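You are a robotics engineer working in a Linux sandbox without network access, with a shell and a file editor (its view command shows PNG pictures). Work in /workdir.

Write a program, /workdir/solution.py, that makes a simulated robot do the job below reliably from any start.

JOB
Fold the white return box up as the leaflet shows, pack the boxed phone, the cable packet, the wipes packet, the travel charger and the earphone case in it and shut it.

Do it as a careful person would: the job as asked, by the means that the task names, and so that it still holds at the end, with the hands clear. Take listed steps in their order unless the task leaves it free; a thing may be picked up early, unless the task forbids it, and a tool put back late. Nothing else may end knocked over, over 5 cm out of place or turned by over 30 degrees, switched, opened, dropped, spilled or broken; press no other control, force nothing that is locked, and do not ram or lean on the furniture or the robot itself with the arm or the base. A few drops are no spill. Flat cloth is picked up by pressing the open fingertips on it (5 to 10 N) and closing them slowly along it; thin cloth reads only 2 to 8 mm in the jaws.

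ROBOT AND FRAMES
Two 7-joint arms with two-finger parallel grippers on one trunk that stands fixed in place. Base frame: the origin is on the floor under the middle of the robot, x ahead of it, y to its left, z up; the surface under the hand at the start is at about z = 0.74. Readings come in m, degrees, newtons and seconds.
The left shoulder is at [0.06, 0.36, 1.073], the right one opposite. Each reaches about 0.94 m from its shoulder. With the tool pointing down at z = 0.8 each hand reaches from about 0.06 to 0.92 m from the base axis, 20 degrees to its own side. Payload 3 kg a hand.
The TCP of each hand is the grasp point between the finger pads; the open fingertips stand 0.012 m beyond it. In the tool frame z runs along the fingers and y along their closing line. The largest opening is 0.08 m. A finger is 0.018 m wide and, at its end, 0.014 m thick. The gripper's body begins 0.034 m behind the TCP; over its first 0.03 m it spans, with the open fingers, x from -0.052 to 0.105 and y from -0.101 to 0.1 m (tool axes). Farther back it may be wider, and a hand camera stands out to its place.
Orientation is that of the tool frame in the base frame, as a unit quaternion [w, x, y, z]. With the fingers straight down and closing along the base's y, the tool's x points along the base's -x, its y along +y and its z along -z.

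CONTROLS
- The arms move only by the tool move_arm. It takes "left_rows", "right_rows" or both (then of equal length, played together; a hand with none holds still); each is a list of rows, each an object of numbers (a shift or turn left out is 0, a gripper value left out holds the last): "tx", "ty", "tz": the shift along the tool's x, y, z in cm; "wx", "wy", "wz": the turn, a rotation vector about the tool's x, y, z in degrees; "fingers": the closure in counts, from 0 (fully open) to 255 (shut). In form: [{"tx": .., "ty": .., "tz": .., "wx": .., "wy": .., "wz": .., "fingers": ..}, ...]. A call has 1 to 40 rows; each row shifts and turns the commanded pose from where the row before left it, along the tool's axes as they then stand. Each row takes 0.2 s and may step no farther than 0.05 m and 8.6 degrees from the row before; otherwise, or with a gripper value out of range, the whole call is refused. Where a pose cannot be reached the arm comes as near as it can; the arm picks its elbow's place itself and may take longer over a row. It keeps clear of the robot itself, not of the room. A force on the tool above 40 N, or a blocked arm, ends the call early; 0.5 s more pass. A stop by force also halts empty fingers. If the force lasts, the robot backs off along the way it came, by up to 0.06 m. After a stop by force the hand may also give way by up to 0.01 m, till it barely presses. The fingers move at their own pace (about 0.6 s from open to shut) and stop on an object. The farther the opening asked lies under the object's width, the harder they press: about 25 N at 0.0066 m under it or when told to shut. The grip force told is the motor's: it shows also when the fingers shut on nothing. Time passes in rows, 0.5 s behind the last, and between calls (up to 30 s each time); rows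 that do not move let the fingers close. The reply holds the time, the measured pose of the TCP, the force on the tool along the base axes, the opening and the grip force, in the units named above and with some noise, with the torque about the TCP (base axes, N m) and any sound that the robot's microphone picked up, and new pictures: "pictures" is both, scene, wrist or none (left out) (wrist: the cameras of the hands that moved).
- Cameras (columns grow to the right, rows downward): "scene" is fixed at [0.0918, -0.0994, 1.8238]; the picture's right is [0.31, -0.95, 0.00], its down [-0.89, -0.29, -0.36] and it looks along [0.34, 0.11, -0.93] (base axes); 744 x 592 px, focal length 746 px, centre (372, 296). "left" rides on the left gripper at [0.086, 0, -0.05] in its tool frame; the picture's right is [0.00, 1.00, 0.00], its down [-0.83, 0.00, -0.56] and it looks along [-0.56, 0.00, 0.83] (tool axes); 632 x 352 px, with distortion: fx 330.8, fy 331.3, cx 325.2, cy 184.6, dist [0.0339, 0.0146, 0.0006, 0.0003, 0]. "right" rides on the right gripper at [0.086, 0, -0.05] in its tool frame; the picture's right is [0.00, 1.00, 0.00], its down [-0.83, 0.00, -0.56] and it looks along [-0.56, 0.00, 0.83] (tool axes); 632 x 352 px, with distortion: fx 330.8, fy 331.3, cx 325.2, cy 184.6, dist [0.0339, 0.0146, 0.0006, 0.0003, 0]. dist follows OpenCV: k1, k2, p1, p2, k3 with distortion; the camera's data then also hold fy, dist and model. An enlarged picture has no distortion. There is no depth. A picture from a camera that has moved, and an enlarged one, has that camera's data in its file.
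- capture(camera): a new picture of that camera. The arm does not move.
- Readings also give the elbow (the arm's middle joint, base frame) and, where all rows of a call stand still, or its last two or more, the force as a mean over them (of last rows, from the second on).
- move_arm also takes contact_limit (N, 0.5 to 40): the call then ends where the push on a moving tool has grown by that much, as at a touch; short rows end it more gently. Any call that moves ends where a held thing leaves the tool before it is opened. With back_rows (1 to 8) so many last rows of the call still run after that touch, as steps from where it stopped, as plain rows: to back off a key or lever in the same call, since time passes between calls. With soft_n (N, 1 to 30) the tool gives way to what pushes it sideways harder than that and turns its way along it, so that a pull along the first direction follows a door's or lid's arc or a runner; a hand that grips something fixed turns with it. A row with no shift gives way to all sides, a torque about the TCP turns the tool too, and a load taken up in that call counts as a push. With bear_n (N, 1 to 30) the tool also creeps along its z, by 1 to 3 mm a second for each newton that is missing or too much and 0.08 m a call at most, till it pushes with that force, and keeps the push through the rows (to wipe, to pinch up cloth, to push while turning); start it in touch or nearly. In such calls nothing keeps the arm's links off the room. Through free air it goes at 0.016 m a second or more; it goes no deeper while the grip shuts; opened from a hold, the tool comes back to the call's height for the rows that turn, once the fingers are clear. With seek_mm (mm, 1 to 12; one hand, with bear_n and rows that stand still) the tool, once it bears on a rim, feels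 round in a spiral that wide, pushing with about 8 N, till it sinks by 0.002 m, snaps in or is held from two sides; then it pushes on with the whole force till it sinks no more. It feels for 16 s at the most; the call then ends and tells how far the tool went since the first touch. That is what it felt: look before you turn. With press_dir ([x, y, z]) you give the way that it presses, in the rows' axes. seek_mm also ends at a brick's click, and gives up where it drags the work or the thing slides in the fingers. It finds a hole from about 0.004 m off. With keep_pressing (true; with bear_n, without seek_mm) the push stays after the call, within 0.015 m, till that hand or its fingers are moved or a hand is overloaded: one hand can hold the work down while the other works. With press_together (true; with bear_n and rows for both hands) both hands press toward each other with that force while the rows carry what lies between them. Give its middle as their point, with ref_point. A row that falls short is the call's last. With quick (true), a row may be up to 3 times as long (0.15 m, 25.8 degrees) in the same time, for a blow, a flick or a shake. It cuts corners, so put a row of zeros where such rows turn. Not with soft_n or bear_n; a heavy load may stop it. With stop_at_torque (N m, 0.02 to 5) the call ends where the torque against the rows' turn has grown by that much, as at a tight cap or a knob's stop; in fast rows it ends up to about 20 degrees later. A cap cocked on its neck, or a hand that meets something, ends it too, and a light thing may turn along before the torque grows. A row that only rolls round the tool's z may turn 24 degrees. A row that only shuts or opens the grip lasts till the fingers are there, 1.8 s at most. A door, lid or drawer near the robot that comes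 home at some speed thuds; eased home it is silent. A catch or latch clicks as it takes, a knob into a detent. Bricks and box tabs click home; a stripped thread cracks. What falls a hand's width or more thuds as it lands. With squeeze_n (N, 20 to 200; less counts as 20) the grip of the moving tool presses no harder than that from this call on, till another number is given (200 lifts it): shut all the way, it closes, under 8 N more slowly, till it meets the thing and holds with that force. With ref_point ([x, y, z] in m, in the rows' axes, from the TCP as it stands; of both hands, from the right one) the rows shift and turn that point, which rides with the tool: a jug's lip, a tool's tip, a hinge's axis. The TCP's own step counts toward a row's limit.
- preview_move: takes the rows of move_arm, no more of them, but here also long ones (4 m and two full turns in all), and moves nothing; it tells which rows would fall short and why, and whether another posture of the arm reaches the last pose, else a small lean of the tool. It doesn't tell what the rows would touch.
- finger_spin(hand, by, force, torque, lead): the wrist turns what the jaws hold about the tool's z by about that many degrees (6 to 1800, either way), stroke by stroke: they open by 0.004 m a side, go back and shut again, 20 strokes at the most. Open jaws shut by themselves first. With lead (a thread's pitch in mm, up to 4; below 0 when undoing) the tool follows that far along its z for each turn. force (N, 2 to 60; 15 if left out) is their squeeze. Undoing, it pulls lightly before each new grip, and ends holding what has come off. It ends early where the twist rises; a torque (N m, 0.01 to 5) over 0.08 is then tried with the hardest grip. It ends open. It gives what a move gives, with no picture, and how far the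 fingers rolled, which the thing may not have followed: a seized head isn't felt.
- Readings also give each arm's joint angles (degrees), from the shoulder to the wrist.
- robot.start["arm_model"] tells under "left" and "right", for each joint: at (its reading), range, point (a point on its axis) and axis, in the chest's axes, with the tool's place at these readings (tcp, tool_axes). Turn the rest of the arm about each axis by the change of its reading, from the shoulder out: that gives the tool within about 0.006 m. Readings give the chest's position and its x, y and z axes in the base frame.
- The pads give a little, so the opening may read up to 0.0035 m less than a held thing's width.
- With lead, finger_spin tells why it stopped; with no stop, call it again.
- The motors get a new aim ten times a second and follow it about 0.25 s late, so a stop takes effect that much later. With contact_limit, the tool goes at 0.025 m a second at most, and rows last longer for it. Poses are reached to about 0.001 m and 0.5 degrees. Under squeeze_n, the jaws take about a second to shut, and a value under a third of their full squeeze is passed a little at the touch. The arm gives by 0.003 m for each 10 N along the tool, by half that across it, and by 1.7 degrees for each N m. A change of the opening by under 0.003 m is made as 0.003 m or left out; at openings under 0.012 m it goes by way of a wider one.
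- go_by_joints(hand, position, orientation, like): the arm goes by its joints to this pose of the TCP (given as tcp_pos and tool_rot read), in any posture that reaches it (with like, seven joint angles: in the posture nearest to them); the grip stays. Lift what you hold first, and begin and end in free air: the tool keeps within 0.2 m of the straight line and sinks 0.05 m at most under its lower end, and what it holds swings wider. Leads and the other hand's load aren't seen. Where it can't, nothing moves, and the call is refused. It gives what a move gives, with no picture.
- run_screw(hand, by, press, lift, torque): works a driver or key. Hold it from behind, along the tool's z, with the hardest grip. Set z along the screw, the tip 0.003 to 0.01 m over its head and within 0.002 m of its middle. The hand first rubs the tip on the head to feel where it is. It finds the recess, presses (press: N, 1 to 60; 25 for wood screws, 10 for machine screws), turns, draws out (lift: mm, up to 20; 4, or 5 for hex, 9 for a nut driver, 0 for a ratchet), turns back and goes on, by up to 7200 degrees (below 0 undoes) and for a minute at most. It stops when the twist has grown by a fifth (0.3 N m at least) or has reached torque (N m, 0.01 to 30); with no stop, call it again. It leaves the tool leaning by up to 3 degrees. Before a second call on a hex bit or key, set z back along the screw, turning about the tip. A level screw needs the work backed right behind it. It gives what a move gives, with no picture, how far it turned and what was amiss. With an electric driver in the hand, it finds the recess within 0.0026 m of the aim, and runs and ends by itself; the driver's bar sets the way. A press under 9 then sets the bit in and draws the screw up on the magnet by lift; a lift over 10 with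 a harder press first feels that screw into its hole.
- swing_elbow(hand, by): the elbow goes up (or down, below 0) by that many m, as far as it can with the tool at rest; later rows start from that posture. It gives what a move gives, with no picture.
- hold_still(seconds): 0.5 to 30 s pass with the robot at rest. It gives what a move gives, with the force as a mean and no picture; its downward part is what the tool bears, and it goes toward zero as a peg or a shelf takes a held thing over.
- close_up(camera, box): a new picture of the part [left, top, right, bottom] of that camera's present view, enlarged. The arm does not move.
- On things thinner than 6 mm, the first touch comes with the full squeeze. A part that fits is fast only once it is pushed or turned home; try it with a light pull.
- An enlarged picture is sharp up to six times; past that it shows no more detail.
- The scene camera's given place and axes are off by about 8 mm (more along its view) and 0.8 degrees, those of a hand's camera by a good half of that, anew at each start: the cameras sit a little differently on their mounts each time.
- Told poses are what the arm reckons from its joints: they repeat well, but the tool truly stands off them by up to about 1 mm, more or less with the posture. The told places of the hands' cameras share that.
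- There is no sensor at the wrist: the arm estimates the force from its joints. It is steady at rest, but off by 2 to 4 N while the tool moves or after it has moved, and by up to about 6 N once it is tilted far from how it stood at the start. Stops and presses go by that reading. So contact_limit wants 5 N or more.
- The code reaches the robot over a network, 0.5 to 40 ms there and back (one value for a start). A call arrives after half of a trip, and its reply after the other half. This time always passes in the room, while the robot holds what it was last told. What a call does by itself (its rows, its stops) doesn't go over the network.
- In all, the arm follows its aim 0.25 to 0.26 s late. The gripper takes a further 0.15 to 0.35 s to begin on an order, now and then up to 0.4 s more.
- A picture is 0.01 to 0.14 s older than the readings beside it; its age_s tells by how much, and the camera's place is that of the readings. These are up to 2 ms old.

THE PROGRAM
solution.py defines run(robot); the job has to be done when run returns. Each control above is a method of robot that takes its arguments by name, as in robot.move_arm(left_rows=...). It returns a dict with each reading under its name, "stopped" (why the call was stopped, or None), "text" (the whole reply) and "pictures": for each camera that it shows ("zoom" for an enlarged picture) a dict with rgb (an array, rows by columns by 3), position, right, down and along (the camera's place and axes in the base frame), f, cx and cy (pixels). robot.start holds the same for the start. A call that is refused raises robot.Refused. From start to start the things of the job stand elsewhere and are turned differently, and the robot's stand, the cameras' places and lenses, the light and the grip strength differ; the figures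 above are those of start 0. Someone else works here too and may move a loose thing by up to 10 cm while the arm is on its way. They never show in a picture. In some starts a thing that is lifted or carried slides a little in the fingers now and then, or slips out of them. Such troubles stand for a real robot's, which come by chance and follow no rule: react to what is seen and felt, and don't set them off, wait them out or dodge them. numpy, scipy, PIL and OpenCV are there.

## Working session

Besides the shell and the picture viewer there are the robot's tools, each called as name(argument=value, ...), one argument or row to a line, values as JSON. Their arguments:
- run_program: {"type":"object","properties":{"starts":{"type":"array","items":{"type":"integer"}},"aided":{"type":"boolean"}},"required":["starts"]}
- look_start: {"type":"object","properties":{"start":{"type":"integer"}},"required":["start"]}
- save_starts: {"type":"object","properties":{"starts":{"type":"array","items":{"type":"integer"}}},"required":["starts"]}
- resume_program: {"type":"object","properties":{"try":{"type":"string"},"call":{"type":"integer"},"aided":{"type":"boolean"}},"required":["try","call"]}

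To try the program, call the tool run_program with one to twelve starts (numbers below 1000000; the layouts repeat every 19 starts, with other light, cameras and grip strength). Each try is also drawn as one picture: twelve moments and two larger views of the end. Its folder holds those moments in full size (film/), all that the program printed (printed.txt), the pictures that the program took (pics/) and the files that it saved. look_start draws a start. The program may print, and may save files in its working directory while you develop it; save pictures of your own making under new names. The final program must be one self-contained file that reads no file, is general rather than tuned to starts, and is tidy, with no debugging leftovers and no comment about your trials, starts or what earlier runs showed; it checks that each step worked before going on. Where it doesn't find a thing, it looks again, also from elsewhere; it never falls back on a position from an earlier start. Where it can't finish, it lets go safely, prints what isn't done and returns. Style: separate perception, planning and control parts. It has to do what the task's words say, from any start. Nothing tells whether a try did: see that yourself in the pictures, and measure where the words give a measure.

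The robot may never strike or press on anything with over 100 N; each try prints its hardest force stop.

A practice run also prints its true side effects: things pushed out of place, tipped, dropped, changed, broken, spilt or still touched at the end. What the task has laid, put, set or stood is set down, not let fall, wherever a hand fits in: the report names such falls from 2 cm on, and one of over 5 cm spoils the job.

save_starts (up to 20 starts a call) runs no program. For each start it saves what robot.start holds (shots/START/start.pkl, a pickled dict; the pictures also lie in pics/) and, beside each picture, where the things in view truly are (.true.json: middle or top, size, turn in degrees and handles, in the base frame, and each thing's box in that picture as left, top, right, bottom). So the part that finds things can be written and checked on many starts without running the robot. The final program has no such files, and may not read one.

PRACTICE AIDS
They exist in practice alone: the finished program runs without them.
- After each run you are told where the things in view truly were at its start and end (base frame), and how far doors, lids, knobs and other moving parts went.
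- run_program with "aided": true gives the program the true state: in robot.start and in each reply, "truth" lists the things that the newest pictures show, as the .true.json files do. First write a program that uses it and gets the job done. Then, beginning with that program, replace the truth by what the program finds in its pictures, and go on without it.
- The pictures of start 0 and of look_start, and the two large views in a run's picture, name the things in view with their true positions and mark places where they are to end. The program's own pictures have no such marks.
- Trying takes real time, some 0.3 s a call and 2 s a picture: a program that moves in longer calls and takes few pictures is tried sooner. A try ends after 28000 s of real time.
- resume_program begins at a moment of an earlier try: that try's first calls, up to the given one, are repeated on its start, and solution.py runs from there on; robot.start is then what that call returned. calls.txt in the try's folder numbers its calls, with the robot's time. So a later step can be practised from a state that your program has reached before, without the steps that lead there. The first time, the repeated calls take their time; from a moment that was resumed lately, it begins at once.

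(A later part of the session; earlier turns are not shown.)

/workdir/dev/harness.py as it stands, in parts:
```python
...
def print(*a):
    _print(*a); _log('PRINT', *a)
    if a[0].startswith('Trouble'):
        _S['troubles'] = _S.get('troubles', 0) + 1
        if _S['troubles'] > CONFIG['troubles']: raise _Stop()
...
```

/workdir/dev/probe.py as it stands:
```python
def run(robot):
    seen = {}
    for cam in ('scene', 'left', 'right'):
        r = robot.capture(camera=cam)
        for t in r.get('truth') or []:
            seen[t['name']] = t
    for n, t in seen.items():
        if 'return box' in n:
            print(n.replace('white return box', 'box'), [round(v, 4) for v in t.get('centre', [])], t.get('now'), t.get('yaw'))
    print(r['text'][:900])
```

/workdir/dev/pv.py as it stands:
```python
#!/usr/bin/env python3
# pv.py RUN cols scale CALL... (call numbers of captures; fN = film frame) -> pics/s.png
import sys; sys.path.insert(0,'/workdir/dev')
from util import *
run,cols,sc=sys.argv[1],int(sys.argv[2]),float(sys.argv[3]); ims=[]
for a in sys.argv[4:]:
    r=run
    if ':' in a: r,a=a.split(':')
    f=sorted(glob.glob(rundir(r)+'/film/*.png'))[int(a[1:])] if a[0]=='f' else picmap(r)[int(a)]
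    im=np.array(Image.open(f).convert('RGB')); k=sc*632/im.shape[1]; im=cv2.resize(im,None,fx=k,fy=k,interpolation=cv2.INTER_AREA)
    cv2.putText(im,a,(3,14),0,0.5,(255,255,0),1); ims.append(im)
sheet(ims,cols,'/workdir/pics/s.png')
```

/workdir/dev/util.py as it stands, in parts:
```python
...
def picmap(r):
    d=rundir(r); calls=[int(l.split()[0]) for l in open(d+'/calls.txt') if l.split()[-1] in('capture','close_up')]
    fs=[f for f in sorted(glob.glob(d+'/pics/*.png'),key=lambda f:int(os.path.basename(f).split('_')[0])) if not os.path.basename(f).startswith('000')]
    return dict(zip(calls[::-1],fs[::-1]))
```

resume_program(
  try="075_start204",
  call=529,
  aided=true,
)

```text
start 204: the program ran to its end; ended at 828 s after 3 calls; force stops 0; side effects: rb box lid is still touched; picture: runs/077_start204/film.png
truly, at the start (base frame, m): white return box middle [0.55, -0.051, 0.741], turned 170.0 degrees; boxed phone middle [0.409, 0.349, 0.748], turned 2.0 degrees; white return box inside top [0.549, -0.053, 0.743], turned 170.0 degrees; cable packet middle [0.583, 0.285, 0.75], turned -122.0 degrees; wipes packet middle [0.39, -0.412, 0.749], turned -21.0 degrees; travel charger middle [0.553, -0.462, 0.751], turned -19.0 degrees; earphone case middle [0.377, -0.539, 0.751], turned 52.0 degrees; white return box lid flap middle [0.496, -0.356, 0.741], turned to 0.0 degrees (shut 90.0, open 0.0); white return box lid middle [0.513, -0.259, 0.741], turned to 0.0 degrees (shut 90.0, open 0.0); white return box right lid wing middle [0.397, -0.242, 0.741], turned to 0.0 degrees (shut 90.0, open 0.0); white return box left lid wing middle [0.628, -0.283, 0.741], turned to 0.0 degrees (shut 90.0, open 0.0); white return box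 back wall middle [0.531, -0.158, 0.741], turned to -0.0 degrees (shut 90.0, open 0.0); white return box right back ear middle [0.405, -0.135, 0.741], turned to 0.0 degrees (shut 90.0, open 0.0); white return box inner wall middle [0.579, 0.114, 0.741], turned to -0.0 degrees (shut 90.0, open 0.0); white return box wall top middle [0.574, 0.085, 0.741], turned to -0.0 degrees (shut 90.0, open 0.0); white return box front wall middle [0.569, 0.055, 0.741], turned to -0.0 degrees (shut 90.0, open 0.0)
truly, at the end (base frame, m): white return box middle [0.495, 0.034, 0.741], turned 180.0 degrees; boxed phone middle [0.516, -0.01, 0.751], turned -1.0 degrees; white return box lid middle [0.494, 0.003, 0.853], turned to 40.1 degrees (shut 90.0, open 0.0); white return box back wall middle [0.494, -0.047, 0.768], turned to 90.5 degrees (shut 90.0, open 0.0); white return box wall top middle [0.495, 0.113, 0.795], turned to 87.0 degrees (shut 90.0, open 0.0); white return box left back ear middle [0.567, -0.044, 0.768], turned to 91.0 degrees (shut 90.0, open 0.0); white return box right back ear middle [0.421, -0.043, 0.768], turned to 91.2 degrees (shut 90.0, open 0.0); white return box front wall middle [0.495, 0.116, 0.768], turned to 89.5 degrees (shut 90.0, open 0.0); white return box inner wall middle [0.495, 0.109, 0.769], turned to 92.2 degrees (shut 90.0, open 0.0); white return box lid flap middle [0.495, 0.075, 0.907], turned to 60.1 degrees (shut 90.0, open 0.0); white return box right lid wing middle [0.397, 0.022, 0.842], turned to 87.4 degrees (shut 90.0, open 0.0); white return box left lid wing middle [0.595, 0.02, 0.842], turned to 79.5 degrees (shut 90.0, open 0.0); white return box left side middle [0.597, 0.034, 0.768], turned to 89.0 degrees (shut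 90.0, open 0.0); white return box right side middle [0.393, 0.035, 0.768], turned to 89.1 degrees (shut 90.0, open 0.0); leaflet middle [0.822, -0.057, 0.873], turned -94.0 degrees
truly, parts that move: white return box lid flap turns from 90 (shut) to 0 (open) degrees: 0 at the start, 0 to 60.5 on the way, 60.1 at the end; white return box lid turns from 90 (shut) to 0 (open) degrees: 0 at the start, 0 to 40.1 on the way, 40.1 at the end; white return box right lid wing turns from 90 (shut) to 0 (open) degrees: 0 at the start, 0 to 87.4 on the way, 87.4 at the end; white return box left lid wing turns from 90 (shut) to 0 (open) degrees: 0 at the start, 0 to 82.2 on the way, 79.5 at the end; white return box back wall turns from 90 (shut) to 0 (open) degrees: -0 at the start, -0 to 90.5 on the way, 90.5 at the end; white return box right back ear turns from 90 (shut) to 0 (open) degrees: 0 at the start, 0 to 91.2 on the way, 91.2 at the end; white return box inner wall turns from 90 (shut) to 0 (open) degrees: -0 at the start, -0 to 92.3 on the way, 92.2 at the end; white return box wall top turns from 90 (shut) to 0 (open) degrees: -0 at the start, -0 to 87 on the way, 87 at the end
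box [0.495, 0.034, 0.741] None 180.0
box inside [] None 180.0
box lid [0.494, 0.003, 0.853] 40.1 None
box back wall [0.494, -0.047, 0.768] 90.5 None
box wall top [0.495, 0.113, 0.795] 87.0 None
box left back ear [0.567, -0.044, 0.768] 91.0 None
box right back ear [0.421, -0.043, 0.768] 91.2 None
box front wall [0.495, 0.116, 0.768] 89.5 None
box inner wall [0.495, 0.109, 0.769] 92.2 None
box lid flap [0.495, 0.075, 0.907] 60.1 None
box right lid wing [0.397, 0.022, 0.842] 87.4 None
box left lid wing [0.595, 0.02, 0.842] 79.5 None
box left side [0.597, 0.034, 0.768] 89.0 None
box right side [0.393, 0.035, 0.768] 89.1 None
taken
```

```bash
cd /workdir; cp dev/final_v2.py solution.py
```

```text
(no output)
```

```bash
cd /workdir; cmp solution.py dev/final_v2.py && echo "final in place"; grep -n hold_still runs/075_start204/calls.txt | awk -F'[: ]' '{printf "%s(%s) ", $2,$3}'; echo; ls runs/075_start204/pics/*.png | xargs -n1 basename | sed 's/.png//' | tr '\n' ' ' | cut -c700-; echo; grep -c capture runs/075_start204/calls.txt; sed -n '/^def picmap/,/^def /p' dev/util.py; cat dev/src/3_see.py | sed -n 1,260p
```

```text
final in place
55(63.2) 131(171.7) 139(190.5) 149(211.8) 161(236.1) 197(291.7) 222(327.8) 228(338.2) 230(340.7) 232(343.1) 234(345.4) 236(347.6) 238(349.9) 240(352.2) 266(389.5) 278(413.5) 330(485.4) 366(547.7) 383(583.2) 392(602.4) 415(639.7) 432(667.8) 450(700.1) 470(731.2) 486(757.3) 516(806.2) 
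t 426_right 435_right 446_right 460_right 467_left 468_right 473_right 478_right 484_left 485_right 491_right 497_right 503_left 504_right 509_right 518_left 524_right 525_left 530_left 534_left 541_right 542_left 547_left 553_right 554_left 557_right 563_right 578_right 594_right 595_left 599_right 605_right 621_right 622_left 625_right 631_right 

107
def picmap(r):
    d=rundir(r); calls=[int(l.split()[0]) for l in open(d+'/calls.txt') if l.split()[-1] in('capture','close_up')]
    fs=[f for f in sorted(glob.glob(d+'/pics/*.png'),key=lambda f:int(os.path.basename(f).split('_')[0])) if not os.path.basename(f).startswith('000')]
    return dict(zip(calls[::-1],fs[::-1]))

# ======================================================================================
# Perception
# ======================================================================================

class View:
    """A picture with its camera, put right by what is known of how that camera sits on its mount."""

    def __init__(self, picture, camera, opening=None):
        self.camera = camera
        self.rgb = picture['rgb'].astype(np.float32)
        self.told = np.array(picture['position']), np.column_stack([picture[k] for k in ('right', 'down', 'along')])
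        self.focal = vec(picture['f'], picture.get('fy', picture['f']))
        self.centre = vec(picture['cx'], picture['cy']) - 0.5
        self.dist = np.array(picture.get('dist', np.zeros(5)), float)
        self.correct(np.zeros(6))
        self.usable = np.zeros(self.rgb.shape[:2], np.uint8)
        self.usable[2:-2, 2:-2] = 1
        if opening is not None:
            self.hide_fingers(opening)
        log = np.log(cv2.GaussianBlur(self.rgb, (0, 0), 0.7) + 4)
        red, green, blue = np.moveaxis(log, -1, 0)
        self.colour = np.dstack([red - blue, green - (red + blue) / 2, log.mean(-1)])
        self.tint = self.board = self.brown = None
        self.table_edge = -np.inf

    def correct(self, mount):
        """Apply a shift (m) and a turn (degrees), both in the camera's own axes."""
        position, axes = self.told
        self.position, self.axes = position + axes @ mount[:3], axes @ from_rotvec(mount[3:])

    def balance(self, table_colour):
        """Sort the pixels into board and brown (the table and the board's cut edges)."""
        self.tint = self.colour - table_colour.astype(np.float32)
        warmth, green = self.tint[..., 0], np.abs(self.tint[..., 1])
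        self.board = (np.abs(warmth - BOARD_WARMTH) < 0.21) & (green < 0.12) & (self.tint[..., 2] > -0.45)
        self.brown = (warmth > -0.23) & (warmth < 0.55) & (green < 0.16)

    def hide_fingers(self, opening):
        for k in (1, -1):
            corners = [(x, k * (opening / 2 + y), z) for x in (-0.014, 0.016)
                       for y, z in ((-0.004, 0.016), (0.018, 0.016), (-0.004, -0.015), (0.03, -0.015))]
            in_camera = (np.array(corners) - CAMERA_ON_TOOL[0]) @ CAMERA_ON_TOOL[1]
            self.hide(self.project(in_camera @ self.told[1].T + self.told[0]))

    def hide_arm(self, posture, pose):
        """Mark the pixels that the other arm may cover."""
        centres = np.concatenate([posture.balls(), pose.tip_corners(), pose.tip_corners() - 0.02 * pose.axes[:, 2]])
        for centre, radius in zip(centres, np.append(BALL_RADII + 0.01, [0.018] * 8)):
            if (centre - self.position) @ self.axes[:, 2] > radius + 0.005:
                self.hide(self.project(centre + radius * BALL))

    def hide_box(self, box, point):
        """Mark the pixels of the panels that stand between the camera and a point."""
        for name, (axes, shift) in box.placements().items():
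            if ((self.position - shift) @ axes[:, 2]) * ((point - shift) @ axes[:, 2]) < 0:
                corners = np.array([(*corner, z) for corner in PANELS[name].outline for z in (0, BOARD)])
                self.hide(self.project(corners @ axes.T + shift))

    def hide(self, pixels):
        cv2.fillConvexPoly(self.usable, cv2.convexHull(np.clip(pixels, -3000, 3000).astype(np.int32)), 0)

    def pinhole(self, points):
        local = (points - self.position) @ self.axes
        return local[..., :2] / np.maximum(local[..., 2:], 0.005) * self.focal + self.centre

    def project(self, points):
        x, y = np.moveaxis(np.clip((self.pinhole(points) - self.centre) / self.focal, -3, 3), -1, 0)
        k1, k2, p1, p2, _ = self.dist
        r2 = x * x + y * y
        gain = 1 + r2 * (k1 + k2 * r2)
        return np.stack([x * gain + 2 * p1 * x * y + p2 * (r2 + 2 * x * x),
                         y * gain + 2 * p2 * x * y + p1 * (r2 + 2 * y * y)], -1) * self.focal + self.centre

    def ground(self, pixels, height=0.0):
        """Where the rays through pixels meet the plane at this height over the table."""
        flat = (np.asarray(pixels, float).reshape(-1, 1, 2) - self.centre) / self.focal
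        flat = cv2.undistortPoints(flat, np.eye(3), self.dist).reshape(-1, 2)
        rays = np.column_stack([flat, np.ones(len(flat))]) @ self.axes.T
        return self.position + rays * ((TABLE_Z + height - self.position[2]) / np.minimum(rays[:, 2], -0.02))[:, None]

    def at(self, image, pixels):
        """An image's nearest values at pixels; those of its border beyond it."""
        rows, columns = image.shape[:2]
        u, v = np.moveaxis(np.rint(pixels).astype(np.int32), -1, 0)
        return image[np.clip(v, 0, rows - 1), np.clip(u, 0, columns - 1)]

    def between(self, image, pixels):
        """An image's values at a two-dimensional array of pixels, interpolated."""
        return cv2.remap(image, pixels.astype(np.float32), None, cv2.INTER_LINEAR, borderMode=cv2.BORDER_REPLICATE)


BALL = np.array([unit(v) for v in itertools.product((-1, 0, 1), repeat=3) if any(v)])


def ground_grid(x0, x1, y0, y1, step):
    axes = np.meshgrid(np.arange(x0, x1, step), np.arange(y0, y1, step), [TABLE_Z], indexing='ij')
    return np.stack(axes, -1)[:, :, 0]


def table_colour(views):
    """The table's colour as one camera sees it: the commonest warm colour ahead of the robot."""
    samples = []
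    for view in views:
        pixels = view.project(ground_grid(0.4, 0.95, -0.55, 0.45, 0.006))
        samples.append(view.at(view.colour, pixels)[view.at(view.usable, pixels) > 0])
    samples = np.concatenate(samples)
    samples = samples[(samples[:, 0] > np.percentile(samples[:, 0], 88) - 0.15) & (np.abs(samples[:, 1]) < 0.15)]
    return np.median(samples, 0)


def best_frame(views, on, off, xs, ys, yaws):
    """Of a grid of frames, the one that best puts the points `on` on board and the points `off` on brown."""
    step, low = 0.004, vec(0.1, -0.9)
    grid = ground_grid(low[0], 1.3, low[1], 0.8, step)
    points, signs = np.concatenate([on, off]), np.repeat([1 / len(on), -1 / len(off)], [len(on), len(off)])
    scores = np.zeros((len(yaws), len(xs), len(ys)))
    for view in views:
        pixels = view.project(grid)
        evidence = view.at((view.board * 1.0 - view.brown) * view.usable, pixels).astype(np.float32)
        evidence = cv2.GaussianBlur(evidence, (0, 0), 1)
        foot, height = view.position[:2], view.position[2] - TABLE_Z
        for i, yaw in enumerate(yaws):
            for point, sign in zip(points @ turn(UP, yaw).T, signs):
                cells = [(foot[a] + (values + point[a] - foot[a]) * height / (height - point[2]) - low[a]) / step
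                         for a, values in enumerate((xs, ys))]
                rows, columns = (np.clip(np.rint(c).astype(int), 0, n - 1) for c, n in zip(cells, evidence.shape))
                scores[i] += sign * evidence[rows][:, columns]
    i, j, k = np.unravel_index(scores.argmax(), scores.shape)
    return Frame(xs[j], ys[k], yaws[i])


# ---- the box: its rim is followed in the pictures, where board meets brown ----

Rim = namedtuple('Rim', 'panel flat place outward along on_table')
Trace = namedtuple('Trace', 'view panel flat pixel normal offset')


def panel_depths(placed, origin, targets):
    """For rays from a point through targets: how far beyond its target each meets each panel (inf: not at all)."""
    rays = targets - origin
    lengths = np.linalg.norm(rays, axis=1)
    depths = np.full((len(targets), len(PANELS)), np.inf)
    for i, (name, (axes, shift)) in enumerate(placed.items()):
        start, ways = (origin - shift) @ axes, rays @ axes
        share = (BOARD / 2 - start[2]) / np.where(np.abs(ways[:, 2]) < 1e-9, 1e-9, ways[:, 2])
        hit = (outside(start + ways * share[:, None], PANELS[name].outline) < 0.3 * MM) & (share > 0)
        depths[hit, i] = ((share - 1) * lengths)[hit]
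    return depths


def visible_rim(eye, box, panels=PANELS):
    """The points of the box's rim that should show board on one side and brown on the other, seen from `eye`."""
    placed = box.placements()
    parts = []
    for i, name in enumerate(PANELS):
        axes, shift = placed[name]
        points, normals, hinges = RIMS[name]
        sight = (eye - shift) @ axes - points
        sight /= np.linalg.norm(sight, axis=1)[:, None]
        flat = points + UP * np.sign(sight[:, 2:]) * BOARD / 2
        cut = np.array([h is None for h in hinges])
        bent = np.array([h is not None and abs(box.fold(h)) > 30 for h in hinges])
        keep = (np.abs(sight[:, 2]) > 0.2) & (cut | bent) & (name in panels)
        shows_cut = cut & ((sight * normals).sum(1) > 0.4)
        parts.append([a[keep] for a in (np.full(len(flat), i), flat, flat @ axes.T + shift, normals @ axes.T,
                                        np.cross(UP, normals) @ axes.T, shows_cut)])
    panel, flat, place, outward, along, shows_cut = (np.concatenate(a) for a in zip(*parts))
    rows = np.arange(len(panel))
    inner, outer = (panel_depths(placed, eye, place + outward * d) for d in (-2.5 * MM, 4 * MM))
    inner[rows, panel] = outer[rows, panel] = np.inf
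    on_table = np.isinf(outer).all(1)
    keep = (inner.min(1) > 0) & (on_table | (shows_cut & (outer.min(1) > 3 * MM)))
    return Rim(*(a[keep] for a in (panel, flat, place, outward, along, on_table)))


def trace_rim(view, box, reach, panels=PANELS):
    """Look for the rim within `reach` of where it should be; `offset` is how far out it lies (nan: not found)."""
    rim = visible_rim(view.position, box, panels)
    pixel = view.project(rim.place)
    seen = view.at(view.usable, pixel) > 0
    rim, pixel = Rim(*(a[seen] for a in rim)), pixel[seen]
    if not seen.any():
        return Trace(view, rim.panel, rim.flat, pixel, pixel, np.zeros(0))
    along, outward = (view.project(rim.place + way * MM) - pixel for way in (rim.along, rim.outward))
    normal = along[:, ::-1] * (1, -1) / np.linalg.norm(along, axis=1)[:, None]
    normal *= np.sign((normal * outward).sum(1))[:, None]
    scale = view.focal[0] / ((rim.place - view.position) @ view.axes[:, 2])
    half = int(np.clip(reach * scale.max(), 2, 40)) + 6
    steps = np.arange(-half, half + 1)
    line = pixel[:, None] + normal[:, None] * steps[:, None]
    board, brown, usable = (view.at(image, line) > 0 for image in (view.board, view.brown, view.usable))

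    def shifted(a, by):
        return np.roll(a, -by, 1)

    light, over_floor = view.at(view.colour[..., 2], line), view.ground(pixel)[:, :1] < view.table_edge + 4 * MM
    brown |= over_floor & rim.on_table[:, None] & (np.abs(light - shifted(light, -3)) > 0.15)
    change = ~shifted(brown, -1) & brown & shifted(board, -3) & shifted(board, -4) & shifted(usable, -4)
    change &= shifted(usable, 2) & (shifted(brown, 1) | ~rim.on_table[:, None])
    change &= (np.abs(steps) <= half - 5) & (np.abs(steps - 0.5) <= reach * scale[:, None] + 1.5)
    at = np.where(change, np.abs(steps - 0.5), 1e9).argmin(1).clip(5, 2 * half - 5)
    colours = view.between(view.rgb, line)[np.arange(len(at))[:, None], at[:, None] + np.arange(-4, 2)]
    contrast = colours[:, 0] - colours[:, -1]
    share = ((colours - colours[:, -1:]) * contrast[:, None]).sum(2) / ((contrast ** 2).sum(1)[:, None] + 1)
    found = np.where(change.any(1), steps[at] - 4.5 + share.clip(0, 1).sum(1), np.nan)
    return Trace(view, rim.panel, rim.flat, pixel + normal * found[:, None], normal, found / scale)


def rim_errors(trace, placed):
    """How far, in pixels, the model's rim lies from the one that was found."""
    found = ~np.isnan(trace.offset)
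    axes, shifts = (np.array(a)[trace.panel[found]] for a in zip(*placed.values()))
    pixel = trace.view.project(np.einsum('nij,nj->ni', axes, trace.flat[found]) + shifts)
    return ((pixel - trace.pixel[found]) * trace.normal[found]).sum(1)


def fit_box(views, box, reaches, folds=(), panels=PANELS, mounts=None, anchor=None):
    """Refine the box's frame and the named folds; with `mounts`, also how the cameras sit (changed in place).

    The frame stays at `anchor` in the ways in which the pictures do not speak against it.
    """
    def tempered(error, soft):
        return np.sign(error) * soft * np.sqrt(np.log1p((error / soft) ** 2))

    cameras = list(mounts or ())
    spread = np.concatenate([[0.02, 0.02, 5], [2.5] * len(folds), [0.005, 0.005, 0.005, 0.6, 0.6, 0.6] * len(cameras)])
    start = np.concatenate([box.frame, [box.fold(name) for name in folds], np.zeros(6 * len(cameras))])
    now = np.concatenate([np.zeros(3 + len(folds))] + [mounts[camera] for camera in cameras]) / spread

    def apply(change):
        values = start + change * spread
        for camera, mount in zip(cameras, values[3 + len(folds):].reshape(-1, 6)):
            mounts[camera] = mount
            for view in views:
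                if view.camera == camera:
                    view.correct(mount)
        return Box(Frame(*values[:3]), {**box.folds, **dict(zip(folds, values[3:]))})

    for reach in reaches:
        traces = [trace_rim(view, apply(now), reach, panels) for view in views]
        soft = max(0.6, reach / (3 * MM))

        def errors(change):
            placed = apply(change).placements()
            error = np.concatenate([rim_errors(trace, placed) for trace in traces])
            drift = np.subtract((start + change * spread)[:3], anchor) / (0.6 * MM, 0.6 * MM, 0.2) if anchor else []
            return np.concatenate([tempered(error, soft), change, tempered(np.array(drift), 2.5)])

        now = least_squares(errors, now, max_nfev=12, xtol=1e-4, ftol=1e-4).x
    return apply(now)


def support(views, box, panels=PANELS, reach=1.5 * MM):
    """How many rim points the pictures bear out, and how many they should show."""
    offsets = np.concatenate([trace_rim(view, box, reach, panels).offset for view in views])
    return int((np.abs(offsets) <= reach).sum()), len(offsets)


def scan_folds(views, box, spans, panels):
```

```bash
cd /workdir; sed -n 260,345p dev/src/3_see.py; python3 - <<'EOF'
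import sys; sys.path.insert(0,'/workdir/dev')
from util import *
m=picmap('075_start204'); print([(k,os.path.basename(v)[:-4]) for k,v in sorted(m.items()) if k>335])
EOF
python3 dev/pv.py 075_start204 3 0.75 $(python3 - <<'EOF'
import sys; sys.path.insert(0,'/workdir/dev')
from util import *
m=picmap('075_start204'); print(*[k for k in sorted(m) if k>375 and k<511 and 'right' in m[k]][:18])
EOF
)
```

```text
def scan_folds(views, box, spans, panels):
    """The box with some folds at the angles, within their spans, which the pictures of these panels bear out best.

    Angles near the expected ones are tried first. None if the pictures bear out no angle of a wide span.
    """
    def score(guess):
        found, due = support(views, guess, panels, 2.5 * MM)
        return found - 0.3 * (due - found) - 0.05 * sum(abs(guess.fold(name) - box.fold(name)) for name in spans)

    for spread, share in ((10, 0.6), (180, 0.35)):
        grid = [np.arange(max(low, box.fold(name) - spread), min(high, box.fold(name) + spread) + 1, 2)
                for name, (low, high) in spans.items()]
        best = max((box.folded(dict(zip(spans, angles))) for angles in itertools.product(*grid)), key=score)
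        found, due = support(views, best, panels, 2.5 * MM)
        if found > max(12, share * due):
            return best
    return box if all(high - low < 30 for low, high in spans.values()) else None


def board_share(views, box, panel):
    """How much of a panel, where the model has it, shows as board."""
    points = box.points([panel])[len(RIMS[panel][0]):]
    seen = [view.at(view.board, pixels)[view.at(view.usable, pixels) > 0]
            for view in views for pixels in [view.project(points)]]
    return np.concatenate([[False], *seen]).mean()


def search_box(views, box, xs, ys, yaws):
    """The box at the frame, of a grid, that fits the pictures best."""
    rim = visible_rim(np.mean([view.position for view in views], 0), box)
    picked = np.flatnonzero(rim.on_table)[::3]
    on, off = (box.frame.from_base(rim.place[picked] + rim.outward[picked] * d) for d in (-8 * MM, 8 * MM))
    return box.moved(best_frame(views, on, off, xs, ys, yaws))


def locate_box(views, box, spans=None):
    """The box near where it was, or None. The folds in `spans` may lie anywhere between their two angles."""
    spans = spans or {}
    sure, loose = set(PANELS) - family(*spans), [name for name in box.folds if name not in (*spans, 'top')]
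    chains = [('front', 'inner'), ('back', 'lid')]
    chains += [(name,) for name in PANELS if name not in sum(chains, ())]
    groups = [group for group in ([name for name in chain if name in spans] for chain in chains) if group]
    for far in (False, True):
        guess, anchor, reaches = box, box.frame, (8 * MM, 3 * MM)
        if far:
            x, y, yaw = box.frame
            shifts = np.arange(-0.13, 0.13, 0.005)
            guess = search_box(views, box, x + shifts, y + shifts, yaw + np.arange(-45, 46, 2))
            anchor, reaches = None, (16 * MM, *reaches)
        guess = fit_box(views, guess, reaches, [name for name in loose if name in sure], sure, anchor=anchor)
        for i, names in enumerate(groups):
            panels = family(*names) - family(*sum(groups[i + 1:], []))
            guess = guess and scan_folds(views, guess, {name: spans[name] for name in names}, panels)
        if guess:
            guess = guess.folded({name: box.fold(name) for name in loose})
            guess = fit_box(views, guess, (3 * MM, 2 * MM), [*spans, *loose], anchor=anchor)
            found, due = support(views, guess)
            if found > max(25, 0.4 * due):
                return guess.folded({name: box.fold(name) for name in loose})
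    return None


# ---- the table and the leaflet ----

def find_room(views):
    step = 0.004
    grid = ground_grid(0.15, 1.1, -0.95, 0.8, step)
    brown = np.any([view.at(view.brown * view.usable, view.project(grid)) for view in views], 0)
    brown = cv2.morphologyEx(brown.astype(np.uint8), cv2.MORPH_OPEN, np.ones((3, 3), np.uint8))
    _, labels, stats, _ = cv2.connectedComponentsWithStats(brown)
    brown = (brown > 0) & (stats[labels, cv2.CC_STAT_AREA] > 0.01 / step ** 2)
    if not brown.any():
        raise Failed('the table is not in sight')
    xs, ys = grid[:, 0, 0], grid[0, :, 1]
    rows, columns = brown[brown.any(1)], brown[:, brown.any(0)]
    near = np.percentile(xs[columns.argmax(0)], 20)
    right = np.percentile(ys[rows.argmax(1)], 30)
    left = np.percentile(ys[::-1][rows[:, ::-1].argmax(1)], 70)
    across = np.linspace(-0.2, 0.2, 21)
    paper = [(0.008, y, 0) for y in across]
    bare = [(-0.008, y, 0) for y in across] + [(0.004, k * y, 0) for k in (1, -1) for y in (0.22, 0.23, 0.24)]
    leaflet = best_frame(views, np.array(paper), np.array(bare), np.arange(near + 0.34, near + 0.65, step),
                         np.arange(-0.45, 0.35, step), np.arange(-16, 16.1, 1))
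    return Room(near, right, left, leaflet)


[(336, '381_right'), (342, '387_right'), (343, '388_left'), (345, '390_right'), (351, '396_right'), (362, '408_right'), (370, '417_right'), (379, '426_right'), (387, '435_right'), (397, '446_right'), (411, '460_right'), (417, '467_left'), (418, '468_right'), (423, '473_right'), (428, '478_right'), (434, '484_left'), (435, '485_right'), (440, '491_right'), (446, '497_right'), (452, '503_left'), (453, '504_right'), (458, '509_right'), (466, '518_left'), (472, '524_right'), (473, '525_left'), (478, '530_left'), (482, '534_left'), (488, '541_right'), (489, '542_left'), (494, '547_left'), (500, '553_right'), (501, '554_left'), (504, '557_right'), (510, '563_right'), (524, '578_right'), (540, '594_right'), (541, '595_left'), (544, '599_right'), (550, '605_right'), (566, '621_right'), (567, '622_left'), (570, '625_right'), (576, '631_right')]
```

View /workdir/pics/s.png

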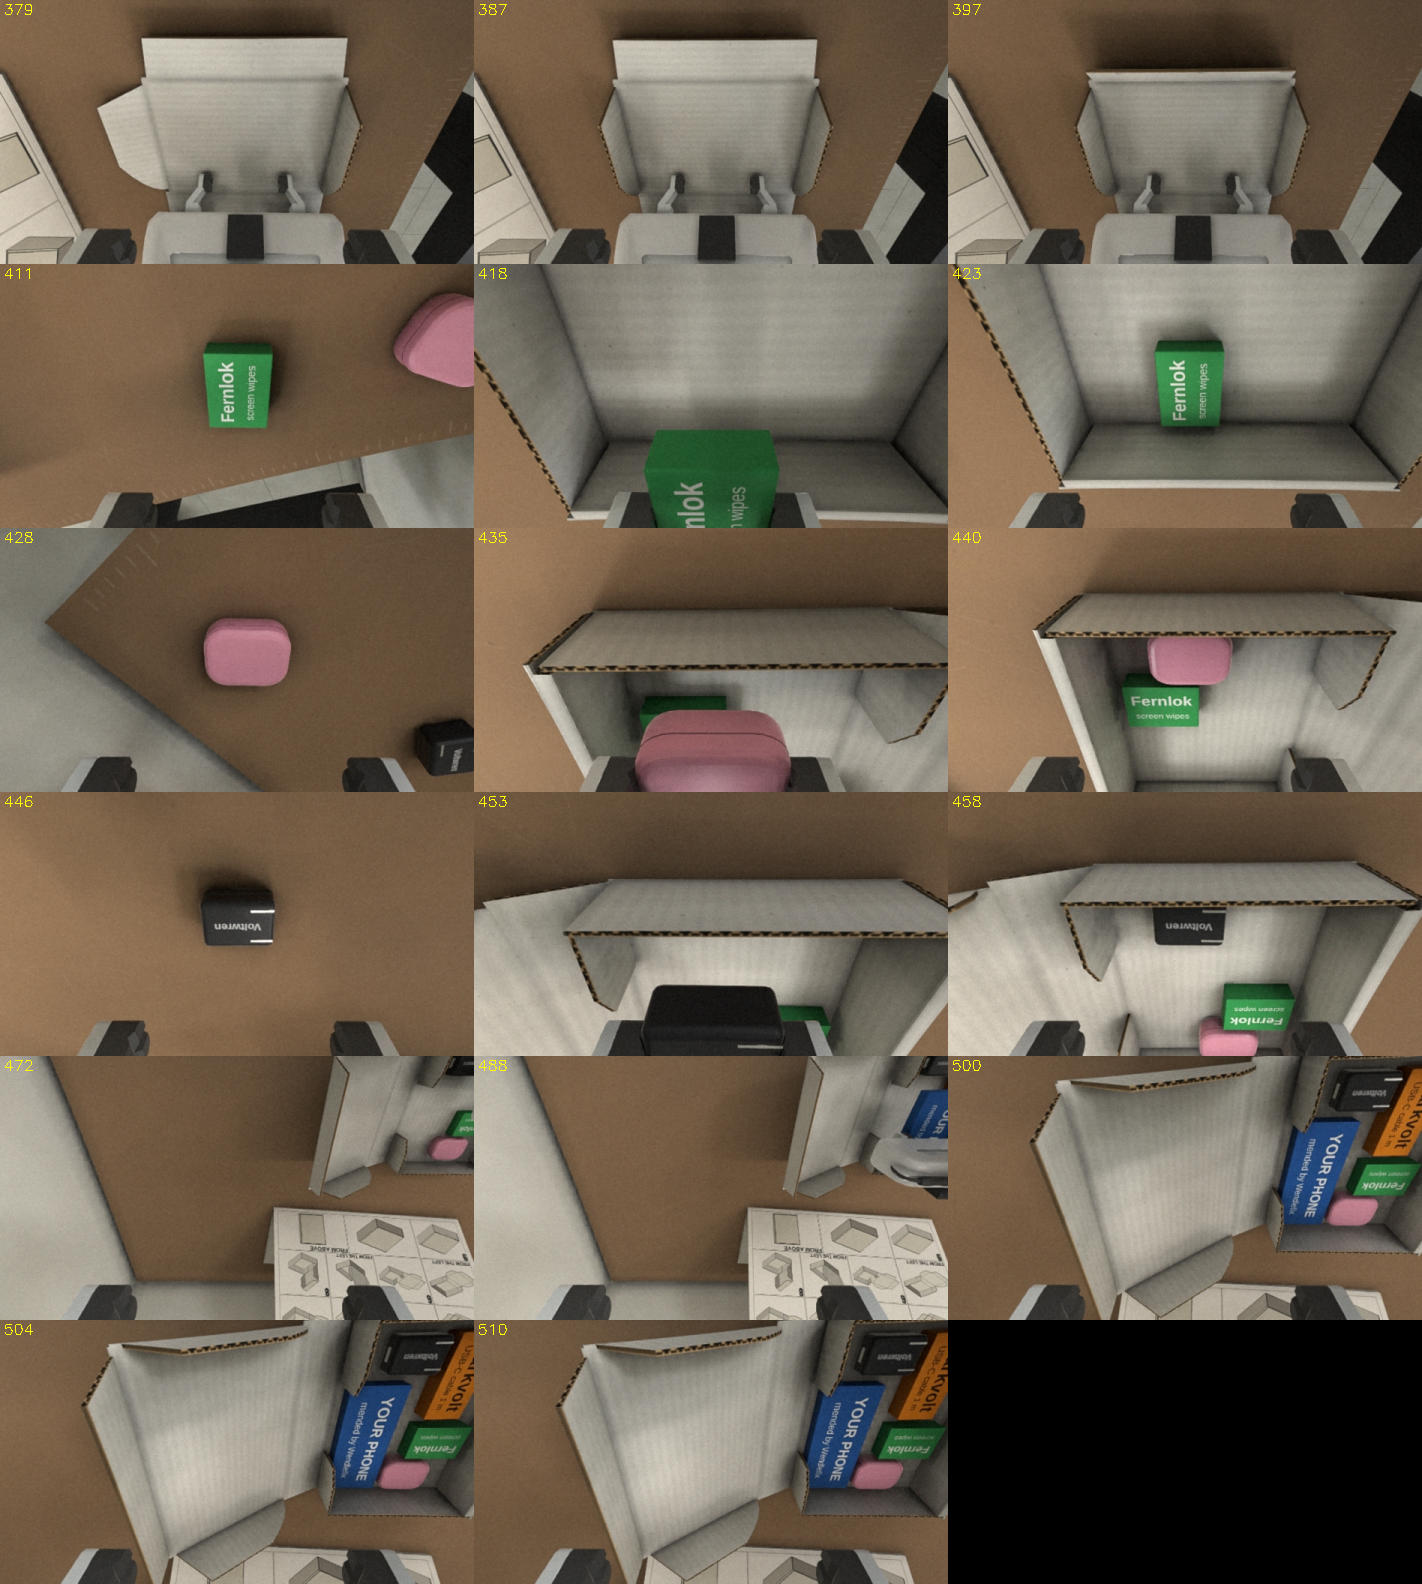

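```bash
cd /workdir; cp dev/probe.py solution.py
```

```text
(no output)
```

resume_program(
  try="075_start204",
  call=510,
  aided=true,
)

```text
start 204: the program ran to its end; ended at 788 s after 3 calls; force stops 0; side effects: rb box roll is still touched; picture: runs/078_start204/film.png
truly, at the start (base frame, m): white return box middle [0.55, -0.051, 0.741], turned 170.0 degrees; boxed phone middle [0.409, 0.349, 0.748], turned 2.0 degrees; white return box inside top [0.549, -0.053, 0.743], turned 170.0 degrees; cable packet middle [0.583, 0.285, 0.75], turned -122.0 degrees; wipes packet middle [0.39, -0.412, 0.749], turned -21.0 degrees; travel charger middle [0.553, -0.462, 0.751], turned -19.0 degrees; earphone case middle [0.377, -0.539, 0.751], turned 52.0 degrees; white return box lid flap middle [0.496, -0.356, 0.741], turned to 0.0 degrees (shut 90.0, open 0.0); white return box lid middle [0.513, -0.259, 0.741], turned to 0.0 degrees (shut 90.0, open 0.0); white return box right lid wing middle [0.397, -0.242, 0.741], turned to 0.0 degrees (shut 90.0, open 0.0); white return box left lid wing middle [0.628, -0.283, 0.741], turned to 0.0 degrees (shut 90.0, open 0.0); white return box back wall middle [0.531, -0.158, 0.741], turned to -0.0 degrees (shut 90.0, open 0.0); white return box right back ear middle [0.405, -0.135, 0.741], turned to 0.0 degrees (shut 90.0, open 0.0); white return box inner wall middle [0.579, 0.114, 0.741], turned to -0.0 degrees (shut 90.0, open 0.0); white return box wall top middle [0.574, 0.085, 0.741], turned to -0.0 degrees (shut 90.0, open 0.0); white return box front wall middle [0.569, 0.055, 0.741], turned to -0.0 degrees (shut 90.0, open 0.0)
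truly, at the end (base frame, m): white return box middle [0.494, 0.034, 0.741], turned 180.0 degrees; boxed phone middle [0.516, -0.011, 0.751], turned -1.0 degrees; white return box inside top [0.494, 0.032, 0.743], turned 180.0 degrees; cable packet middle [0.446, 0.059, 0.753], turned 0.0 degrees; wipes packet middle [0.517, 0.068, 0.752], turned -91.0 degrees; travel charger middle [0.423, 0.013, 0.754], turned -91.0 degrees; earphone case middle [0.561, 0.047, 0.754], turned -91.0 degrees; white return box wall top middle [0.495, 0.113, 0.795], turned to 86.9 degrees (shut 90.0, open 0.0); white return box inner wall middle [0.495, 0.109, 0.769], turned to 92.3 degrees (shut 90.0, open 0.0); white return box front wall middle [0.495, 0.116, 0.768], turned to 89.5 degrees (shut 90.0, open 0.0); white return box lid flap middle [0.492, -0.218, 0.876], turned to 60.0 degrees (shut 90.0, open 0.0); white return box left side middle [0.595, 0.033, 0.768], turned to 91.1 degrees (shut 90.0, open 0.0); white return box right side middle [0.392, 0.035, 0.768], turned to 89.0 degrees (shut 90.0, open 0.0); white return box right lid wing middle [0.395, -0.148, 0.829], turned to 87.4 degrees (shut 90.0, open 0.0); white return box lid middle [0.493, -0.157, 0.81], turned to 6.6 degrees (shut 90.0, open 0.0); white return box right back ear middle [0.421, -0.043, 0.768], turned to 90.5 degrees (shut 90.0, open 0.0)
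truly, parts that move: white return box lid flap turns from 90 (shut) to 0 (open) degrees: 0 at the start, 0 to 104.4 on the way, 60 at the end; white return box lid turns from 90 (shut) to 0 (open) degrees: 0 at the start, -0.1 to 22.9 on the way, 6.6 at the end; white return box right lid wing turns from 90 (shut) to 0 (open) degrees: 0 at the start, 0 to 148.8 on the way, 87.4 at the end; white return box left lid wing turns from 90 (shut) to 0 (open) degrees: 0 at the start, 0 to 149.1 on the way, 87.6 at the end; white return box back wall turns from 90 (shut) to 0 (open) degrees: -0 at the start, -1.7 to 28.2 on the way, 28.1 at the end; white return box right back ear turns from 90 (shut) to 0 (open) degrees: 0 at the start, -46.7 to 154.8 on the way, 90.5 at the end; white return box inner wall turns from 90 (shut) to 0 (open) degrees: -0 at the start, -0 to 121.2 on the way, 92.3 at the end; white return box wall top turns from 90 (shut) to 0 (open) degrees: -0 at the start, -0 to 87.2 on the way, 86.9 at the end
box [0.494, 0.034, 0.741] None 180.0
box inside [] None 180.0
box wall top [0.495, 0.113, 0.795] 86.9 None
box inner wall [0.495, 0.109, 0.769] 92.3 None
box front wall [0.495, 0.116, 0.768] 89.5 None
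box left front ear [0.567, 0.112, 0.767] 89.6 None
box lid flap [0.492, -0.218, 0.876] 60.0 None
box left side [0.595, 0.033, 0.768] 91.1 None
box right side [0.392, 0.035, 0.768] 89.0 None
box right lid wing [0.395, -0.148, 0.829] 87.4 None
box lid [0.493, -0.157, 0.81] 6.6 None
box right back ear [0.421, -0.043, 0.768] 90.5 None
taken
```

```bash
cd /workdir; cp dev/final_v2.py solution.py; for d in runs/071_start*; do echo "== $(basename $d) $(grep 'end cpu' $d/log.txt | cut -c1-200)"; grep -E "crease_lid|tuck_lid" $d/moves.txt | grep move_arm | grep -E "crease_lid" | grep -v -E "hold|watch|travel" | head -1 | sed 's/q\[[^]]*\]//g' | cut -c1-200;  grep -E "tuck_lid" $d/moves.txt | grep move_arm | grep -v -E "hold|watch|travel" | sed -n '2p;4p' | sed 's/q\[[^]]*\]//g' | cut -c1-200; done
```

```text
== 071_start19 679 t1113 end cpu 226 side+ 90 side- 90 front 90 top 86 inner 93 back 89 lid 94 flap 86 wing+ 88 wing- 88 ear++ 90 ear+- 90 ear-+ 90 ear-- 90
647 t1056.7 move_arm shut>crease_lid H[1 1 27] T[-0.2 -0.8 0.0] | r [-0.0 3.9 162.5] F[-0 2 -0] w59.5   
660 t1079.0 move_arm shut>tuck_lid H[-0 -0 26] T[-0.1 -0.7 -0.1] | r [-0.1 68.8 87.2] F[0 -1 3] w79.6   
662 t1081.3 move_arm shut>tuck_lid r [-0.1 61.8 78.9] F[-1 2 3] w79.4   
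== 071_start27 587 t948 end cpu 151 side+ 90 side- 90 front 90 top 86 inner 93 back 88 lid 94 flap 86 wing+ 88 wing- 88 ear++ 90 ear+- 90 ear-+ 90 ear-- 90
554 t889.2 move_arm shut>crease_lid H[3 -1 27] T[0.2 -0.2 0.2] | r [0.6 4.2 162.9] F[1 3 2] w60.1   
567 t911.9 move_arm shut>tuck_lid H[1 -1 26] T[0.2 -0.2 0.2] | r [-0.6 69.0 87.1] F[1 4 0] w79.8   
569 t914.1 move_arm shut>tuck_lid r [-0.9 62.6 78.3] F[2 3 1] w79.8   
== 071_start38 731 t1176 end cpu 162 side+ 91 side- 90 front 90 top 86 inner 94 back 90 lid 93 flap 87 wing+ 89 wing- 88 ear++ 90 ear+- 90 ear-+ 90 ear-- 90
699 t1119.4 move_arm shut>crease_lid H[-0 4 24] T[-0.5 -0.3 -0.0] | r [0.6 3.7 162.2] F[1 1 2] w60.0   
712 t1142.1 move_arm shut>tuck_lid H[0 2 26] T[-0.4 -0.4 -0.2] | r [-0.6 68.9 86.4] F[3 2 1] w80.0   
714 t1144.3 move_arm shut>tuck_lid r [-0.7 61.8 79.0] F[3 2 3] w80.0   
== 071_start39 597 t910 end cpu 49 side+ 90 side- 90 front 90 top 87 inner 93 back 90 lid 93 flap 87 wing+ 88 wing- 88 ear++ 90 ear+- 90 ear-+ 90 ear-- 90
564 t852.8 move_arm shut>crease_lid H[3 1 27] T[-0.3 -0.3 0.3] | r [0.7 4.5 162.4] F[0 0 -0] w59.5   
577 t874.8 move_arm shut>tuck_lid H[2 -1 26] T[-0.3 -0.4 0.3] | r [-0.7 69.5 87.2] F[-1 -1 1] w79.6   
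579 t877.5 move_arm shut>tuck_lid r [-0.9 61.7 78.4] F[-1 -0 1] w79.6   
== 071_start43 550 t864 end cpu 44 side+ 90 side- 90 front 90 top 85 inner 94 back 88 lid 94 flap 86 wing+ 88 wing- 88 ear++ 90 ear+- 90 ear-+ 90 ear-- 90
519 t809.6 move_arm shut>crease_lid l [0.3 3.8 162.1] F[2 -1 2] w59.6  | H[-4 -2 25] T[-0.2 0.5 0.1]  
531 t830.5 move_arm shut>tuck_lid l [0.3 69.0 87.4] F[3 -1 3] w79.6  | H[-3 -1 24] T[-0.2 0.5 -0.0]  
533 t832.7 move_arm shut>tuck_lid l [0.9 62.5 78.6] F[-0 -0 2] w79.6   
== 071_start48 587 t906 end cpu 44 side+ 90 side- 91 front 90 top 87 inner 92 back 90 lid 92 flap 88 wing+ 88 wing- 88 ear++ 90 ear+- 90 ear-+ 90 ear-- 90
555 t849.1 move_arm shut>crease_lid H[5 1 27] T[0.1 -0.2 0.1] | r [0.5 4.2 162.2] F[1 2 2] w59.9   
567 t870.4 move_arm shut>tuck_lid H[3 1 26] T[0.1 -0.3 0.0] | r [-0.1 69.5 86.8] F[1 1 2] w80.1   
569 t873.3 move_arm shut>tuck_lid r [-0.3 62.1 78.4] F[1 2 3] w80.1   
== 071_start49 640 t973 end cpu 49 side+ 90 side- 90 front 90 top 86 inner 93 back 88 lid 94 flap 86 wing+ 88 wing- 88 ear++ 90 ear+- 90 ear-+ 90 ear-- 90
609 t918.9 move_arm shut>crease_lid H[3 0 27] T[-0.1 -0.2 -0.2] | r [0.2 3.9 162.3] F[-0 3 2] w60.2   
621 t939.4 move_arm shut>tuck_lid H[3 -1 27] T[-0.1 -0.2 -0.2] | r [-0.8 68.8 86.8] F[1 1 3] w80.1   
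623 t942.1 move_arm shut>tuck_lid r [-1.2 62.5 78.4] F[1 2 3] w79.8   
== 071_start51 562 t872 end cpu 45 side+ 90 side- 90 front 90 top 86 inner 93 back 90 lid 92 flap 88 wing+ 89 wing- 88 ear++ 90 ear+- 90 ear-+ 91 ear-- 90
530 t816.3 move_arm shut>crease_lid H[-1 -0 25] T[-0.0 -0.2 -0.1] | r [0.3 4.2 162.3] F[-1 2 0] w60.1   
543 t837.8 move_arm shut>tuck_lid H[-0 -1 25] T[0.0 -0.2 -0.1] | r [0.0 68.7 87.2] F[0 2 -0] w79.8   
545 t840.5 move_arm shut>tuck_lid r [-0.9 62.0 79.6] F[2 3 1] w80.1   
== 071_start53 581 t905 end cpu 49 side+ 90 side- 90 front 90 top 86 inner 93 back 88 lid 95 flap 85 wing+ 89 wing- 88 ear++ 90 ear+- 90 ear-+ 90 ear-- 90
549 t846.2 move_arm shut>crease_lid H[2 1 24] T[0.2 -0.3 0.1] | r [0.6 4.6 163.1] F[1 0 1] w60.0   
562 t870.9 move_arm shut>tuck_lid H[2 -1 25] T[0.2 -0.4 0.1] | r [0.1 69.0 86.9] F[2 -1 0] w80.0   
564 t873.6 move_arm shut>tuck_lid r [-0.9 61.7 78.8] F[0 1 -0] w80.0   
== 071_start54 604 t947 end cpu 47 side+ 90 side- 90 front 90 top 87 inner 93 back 90 lid 93 flap 87 wing+ 88 wing- 88 ear++ 90 ear+- 90 ear-+ 90 ear-- 90
571 t889.4 move_arm shut>crease_lid H[3 2 25] T[-0.1 -0.3 0.4] | r [0.9 4.7 162.1] F[0 3 1] w60.1   
584 t910.9 move_arm shut>tuck_lid H[2 1 25] T[-0.1 -0.4 0.3] | r [-0.4 69.1 87.0] F[-3 0 1] w80.0   
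586 t914.2 move_arm shut>tuck_lid r [-0.1 62.6 79.7] F[-1 3 1] w80.0   
== 071_start55 590 t912 end cpu 51 side+ 90 side- 90 front 90 top 86 inner 94 back 89 lid 93 flap 87 wing+ 90 wing- 88 ear++ 90 ear+- 90 ear-+ 90 ear-- 90
557 t855.8 move_arm shut>crease_lid H[3 3 25] T[-0.0 -0.3 0.2] | r [-0.3 3.8 162.1] F[-1 1 1] w59.8   
570 t877.5 move_arm shut>tuck_lid H[3 2 25] T[-0.0 -0.2 0.1] | r [0.0 68.9 87.0] F[1 2 4] w79.7   
572 t879.7 move_arm shut>tuck_lid r [-0.8 62.3 79.0] F[0 4 3] w79.4   
== 071_start56 581 t923 end cpu 55 side+ 90 side- 90 front 90 top 86 inner 93 back 88 lid 93 flap 87 wing+ 88 wing- 88 ear++ 90 ear+- 90 ear-+ 90 ear-- 90
550 t867.3 move_arm shut>crease_lid H[3 -1 24] T[0.2 -0.1 0.2] | r [0.2 4.0 162.5] F[-1 3 2] w59.8   
562 t888.3 move_arm shut>tuck_lid H[2 -3 25] T[0.1 -0.2 0.1] | r [0.3 69.0 87.1] F[1 4 3] w79.9   
564 t891.0 move_arm shut>tuck_lid r [-0.4 62.1 79.0] F[2 5 3] w79.9   
```

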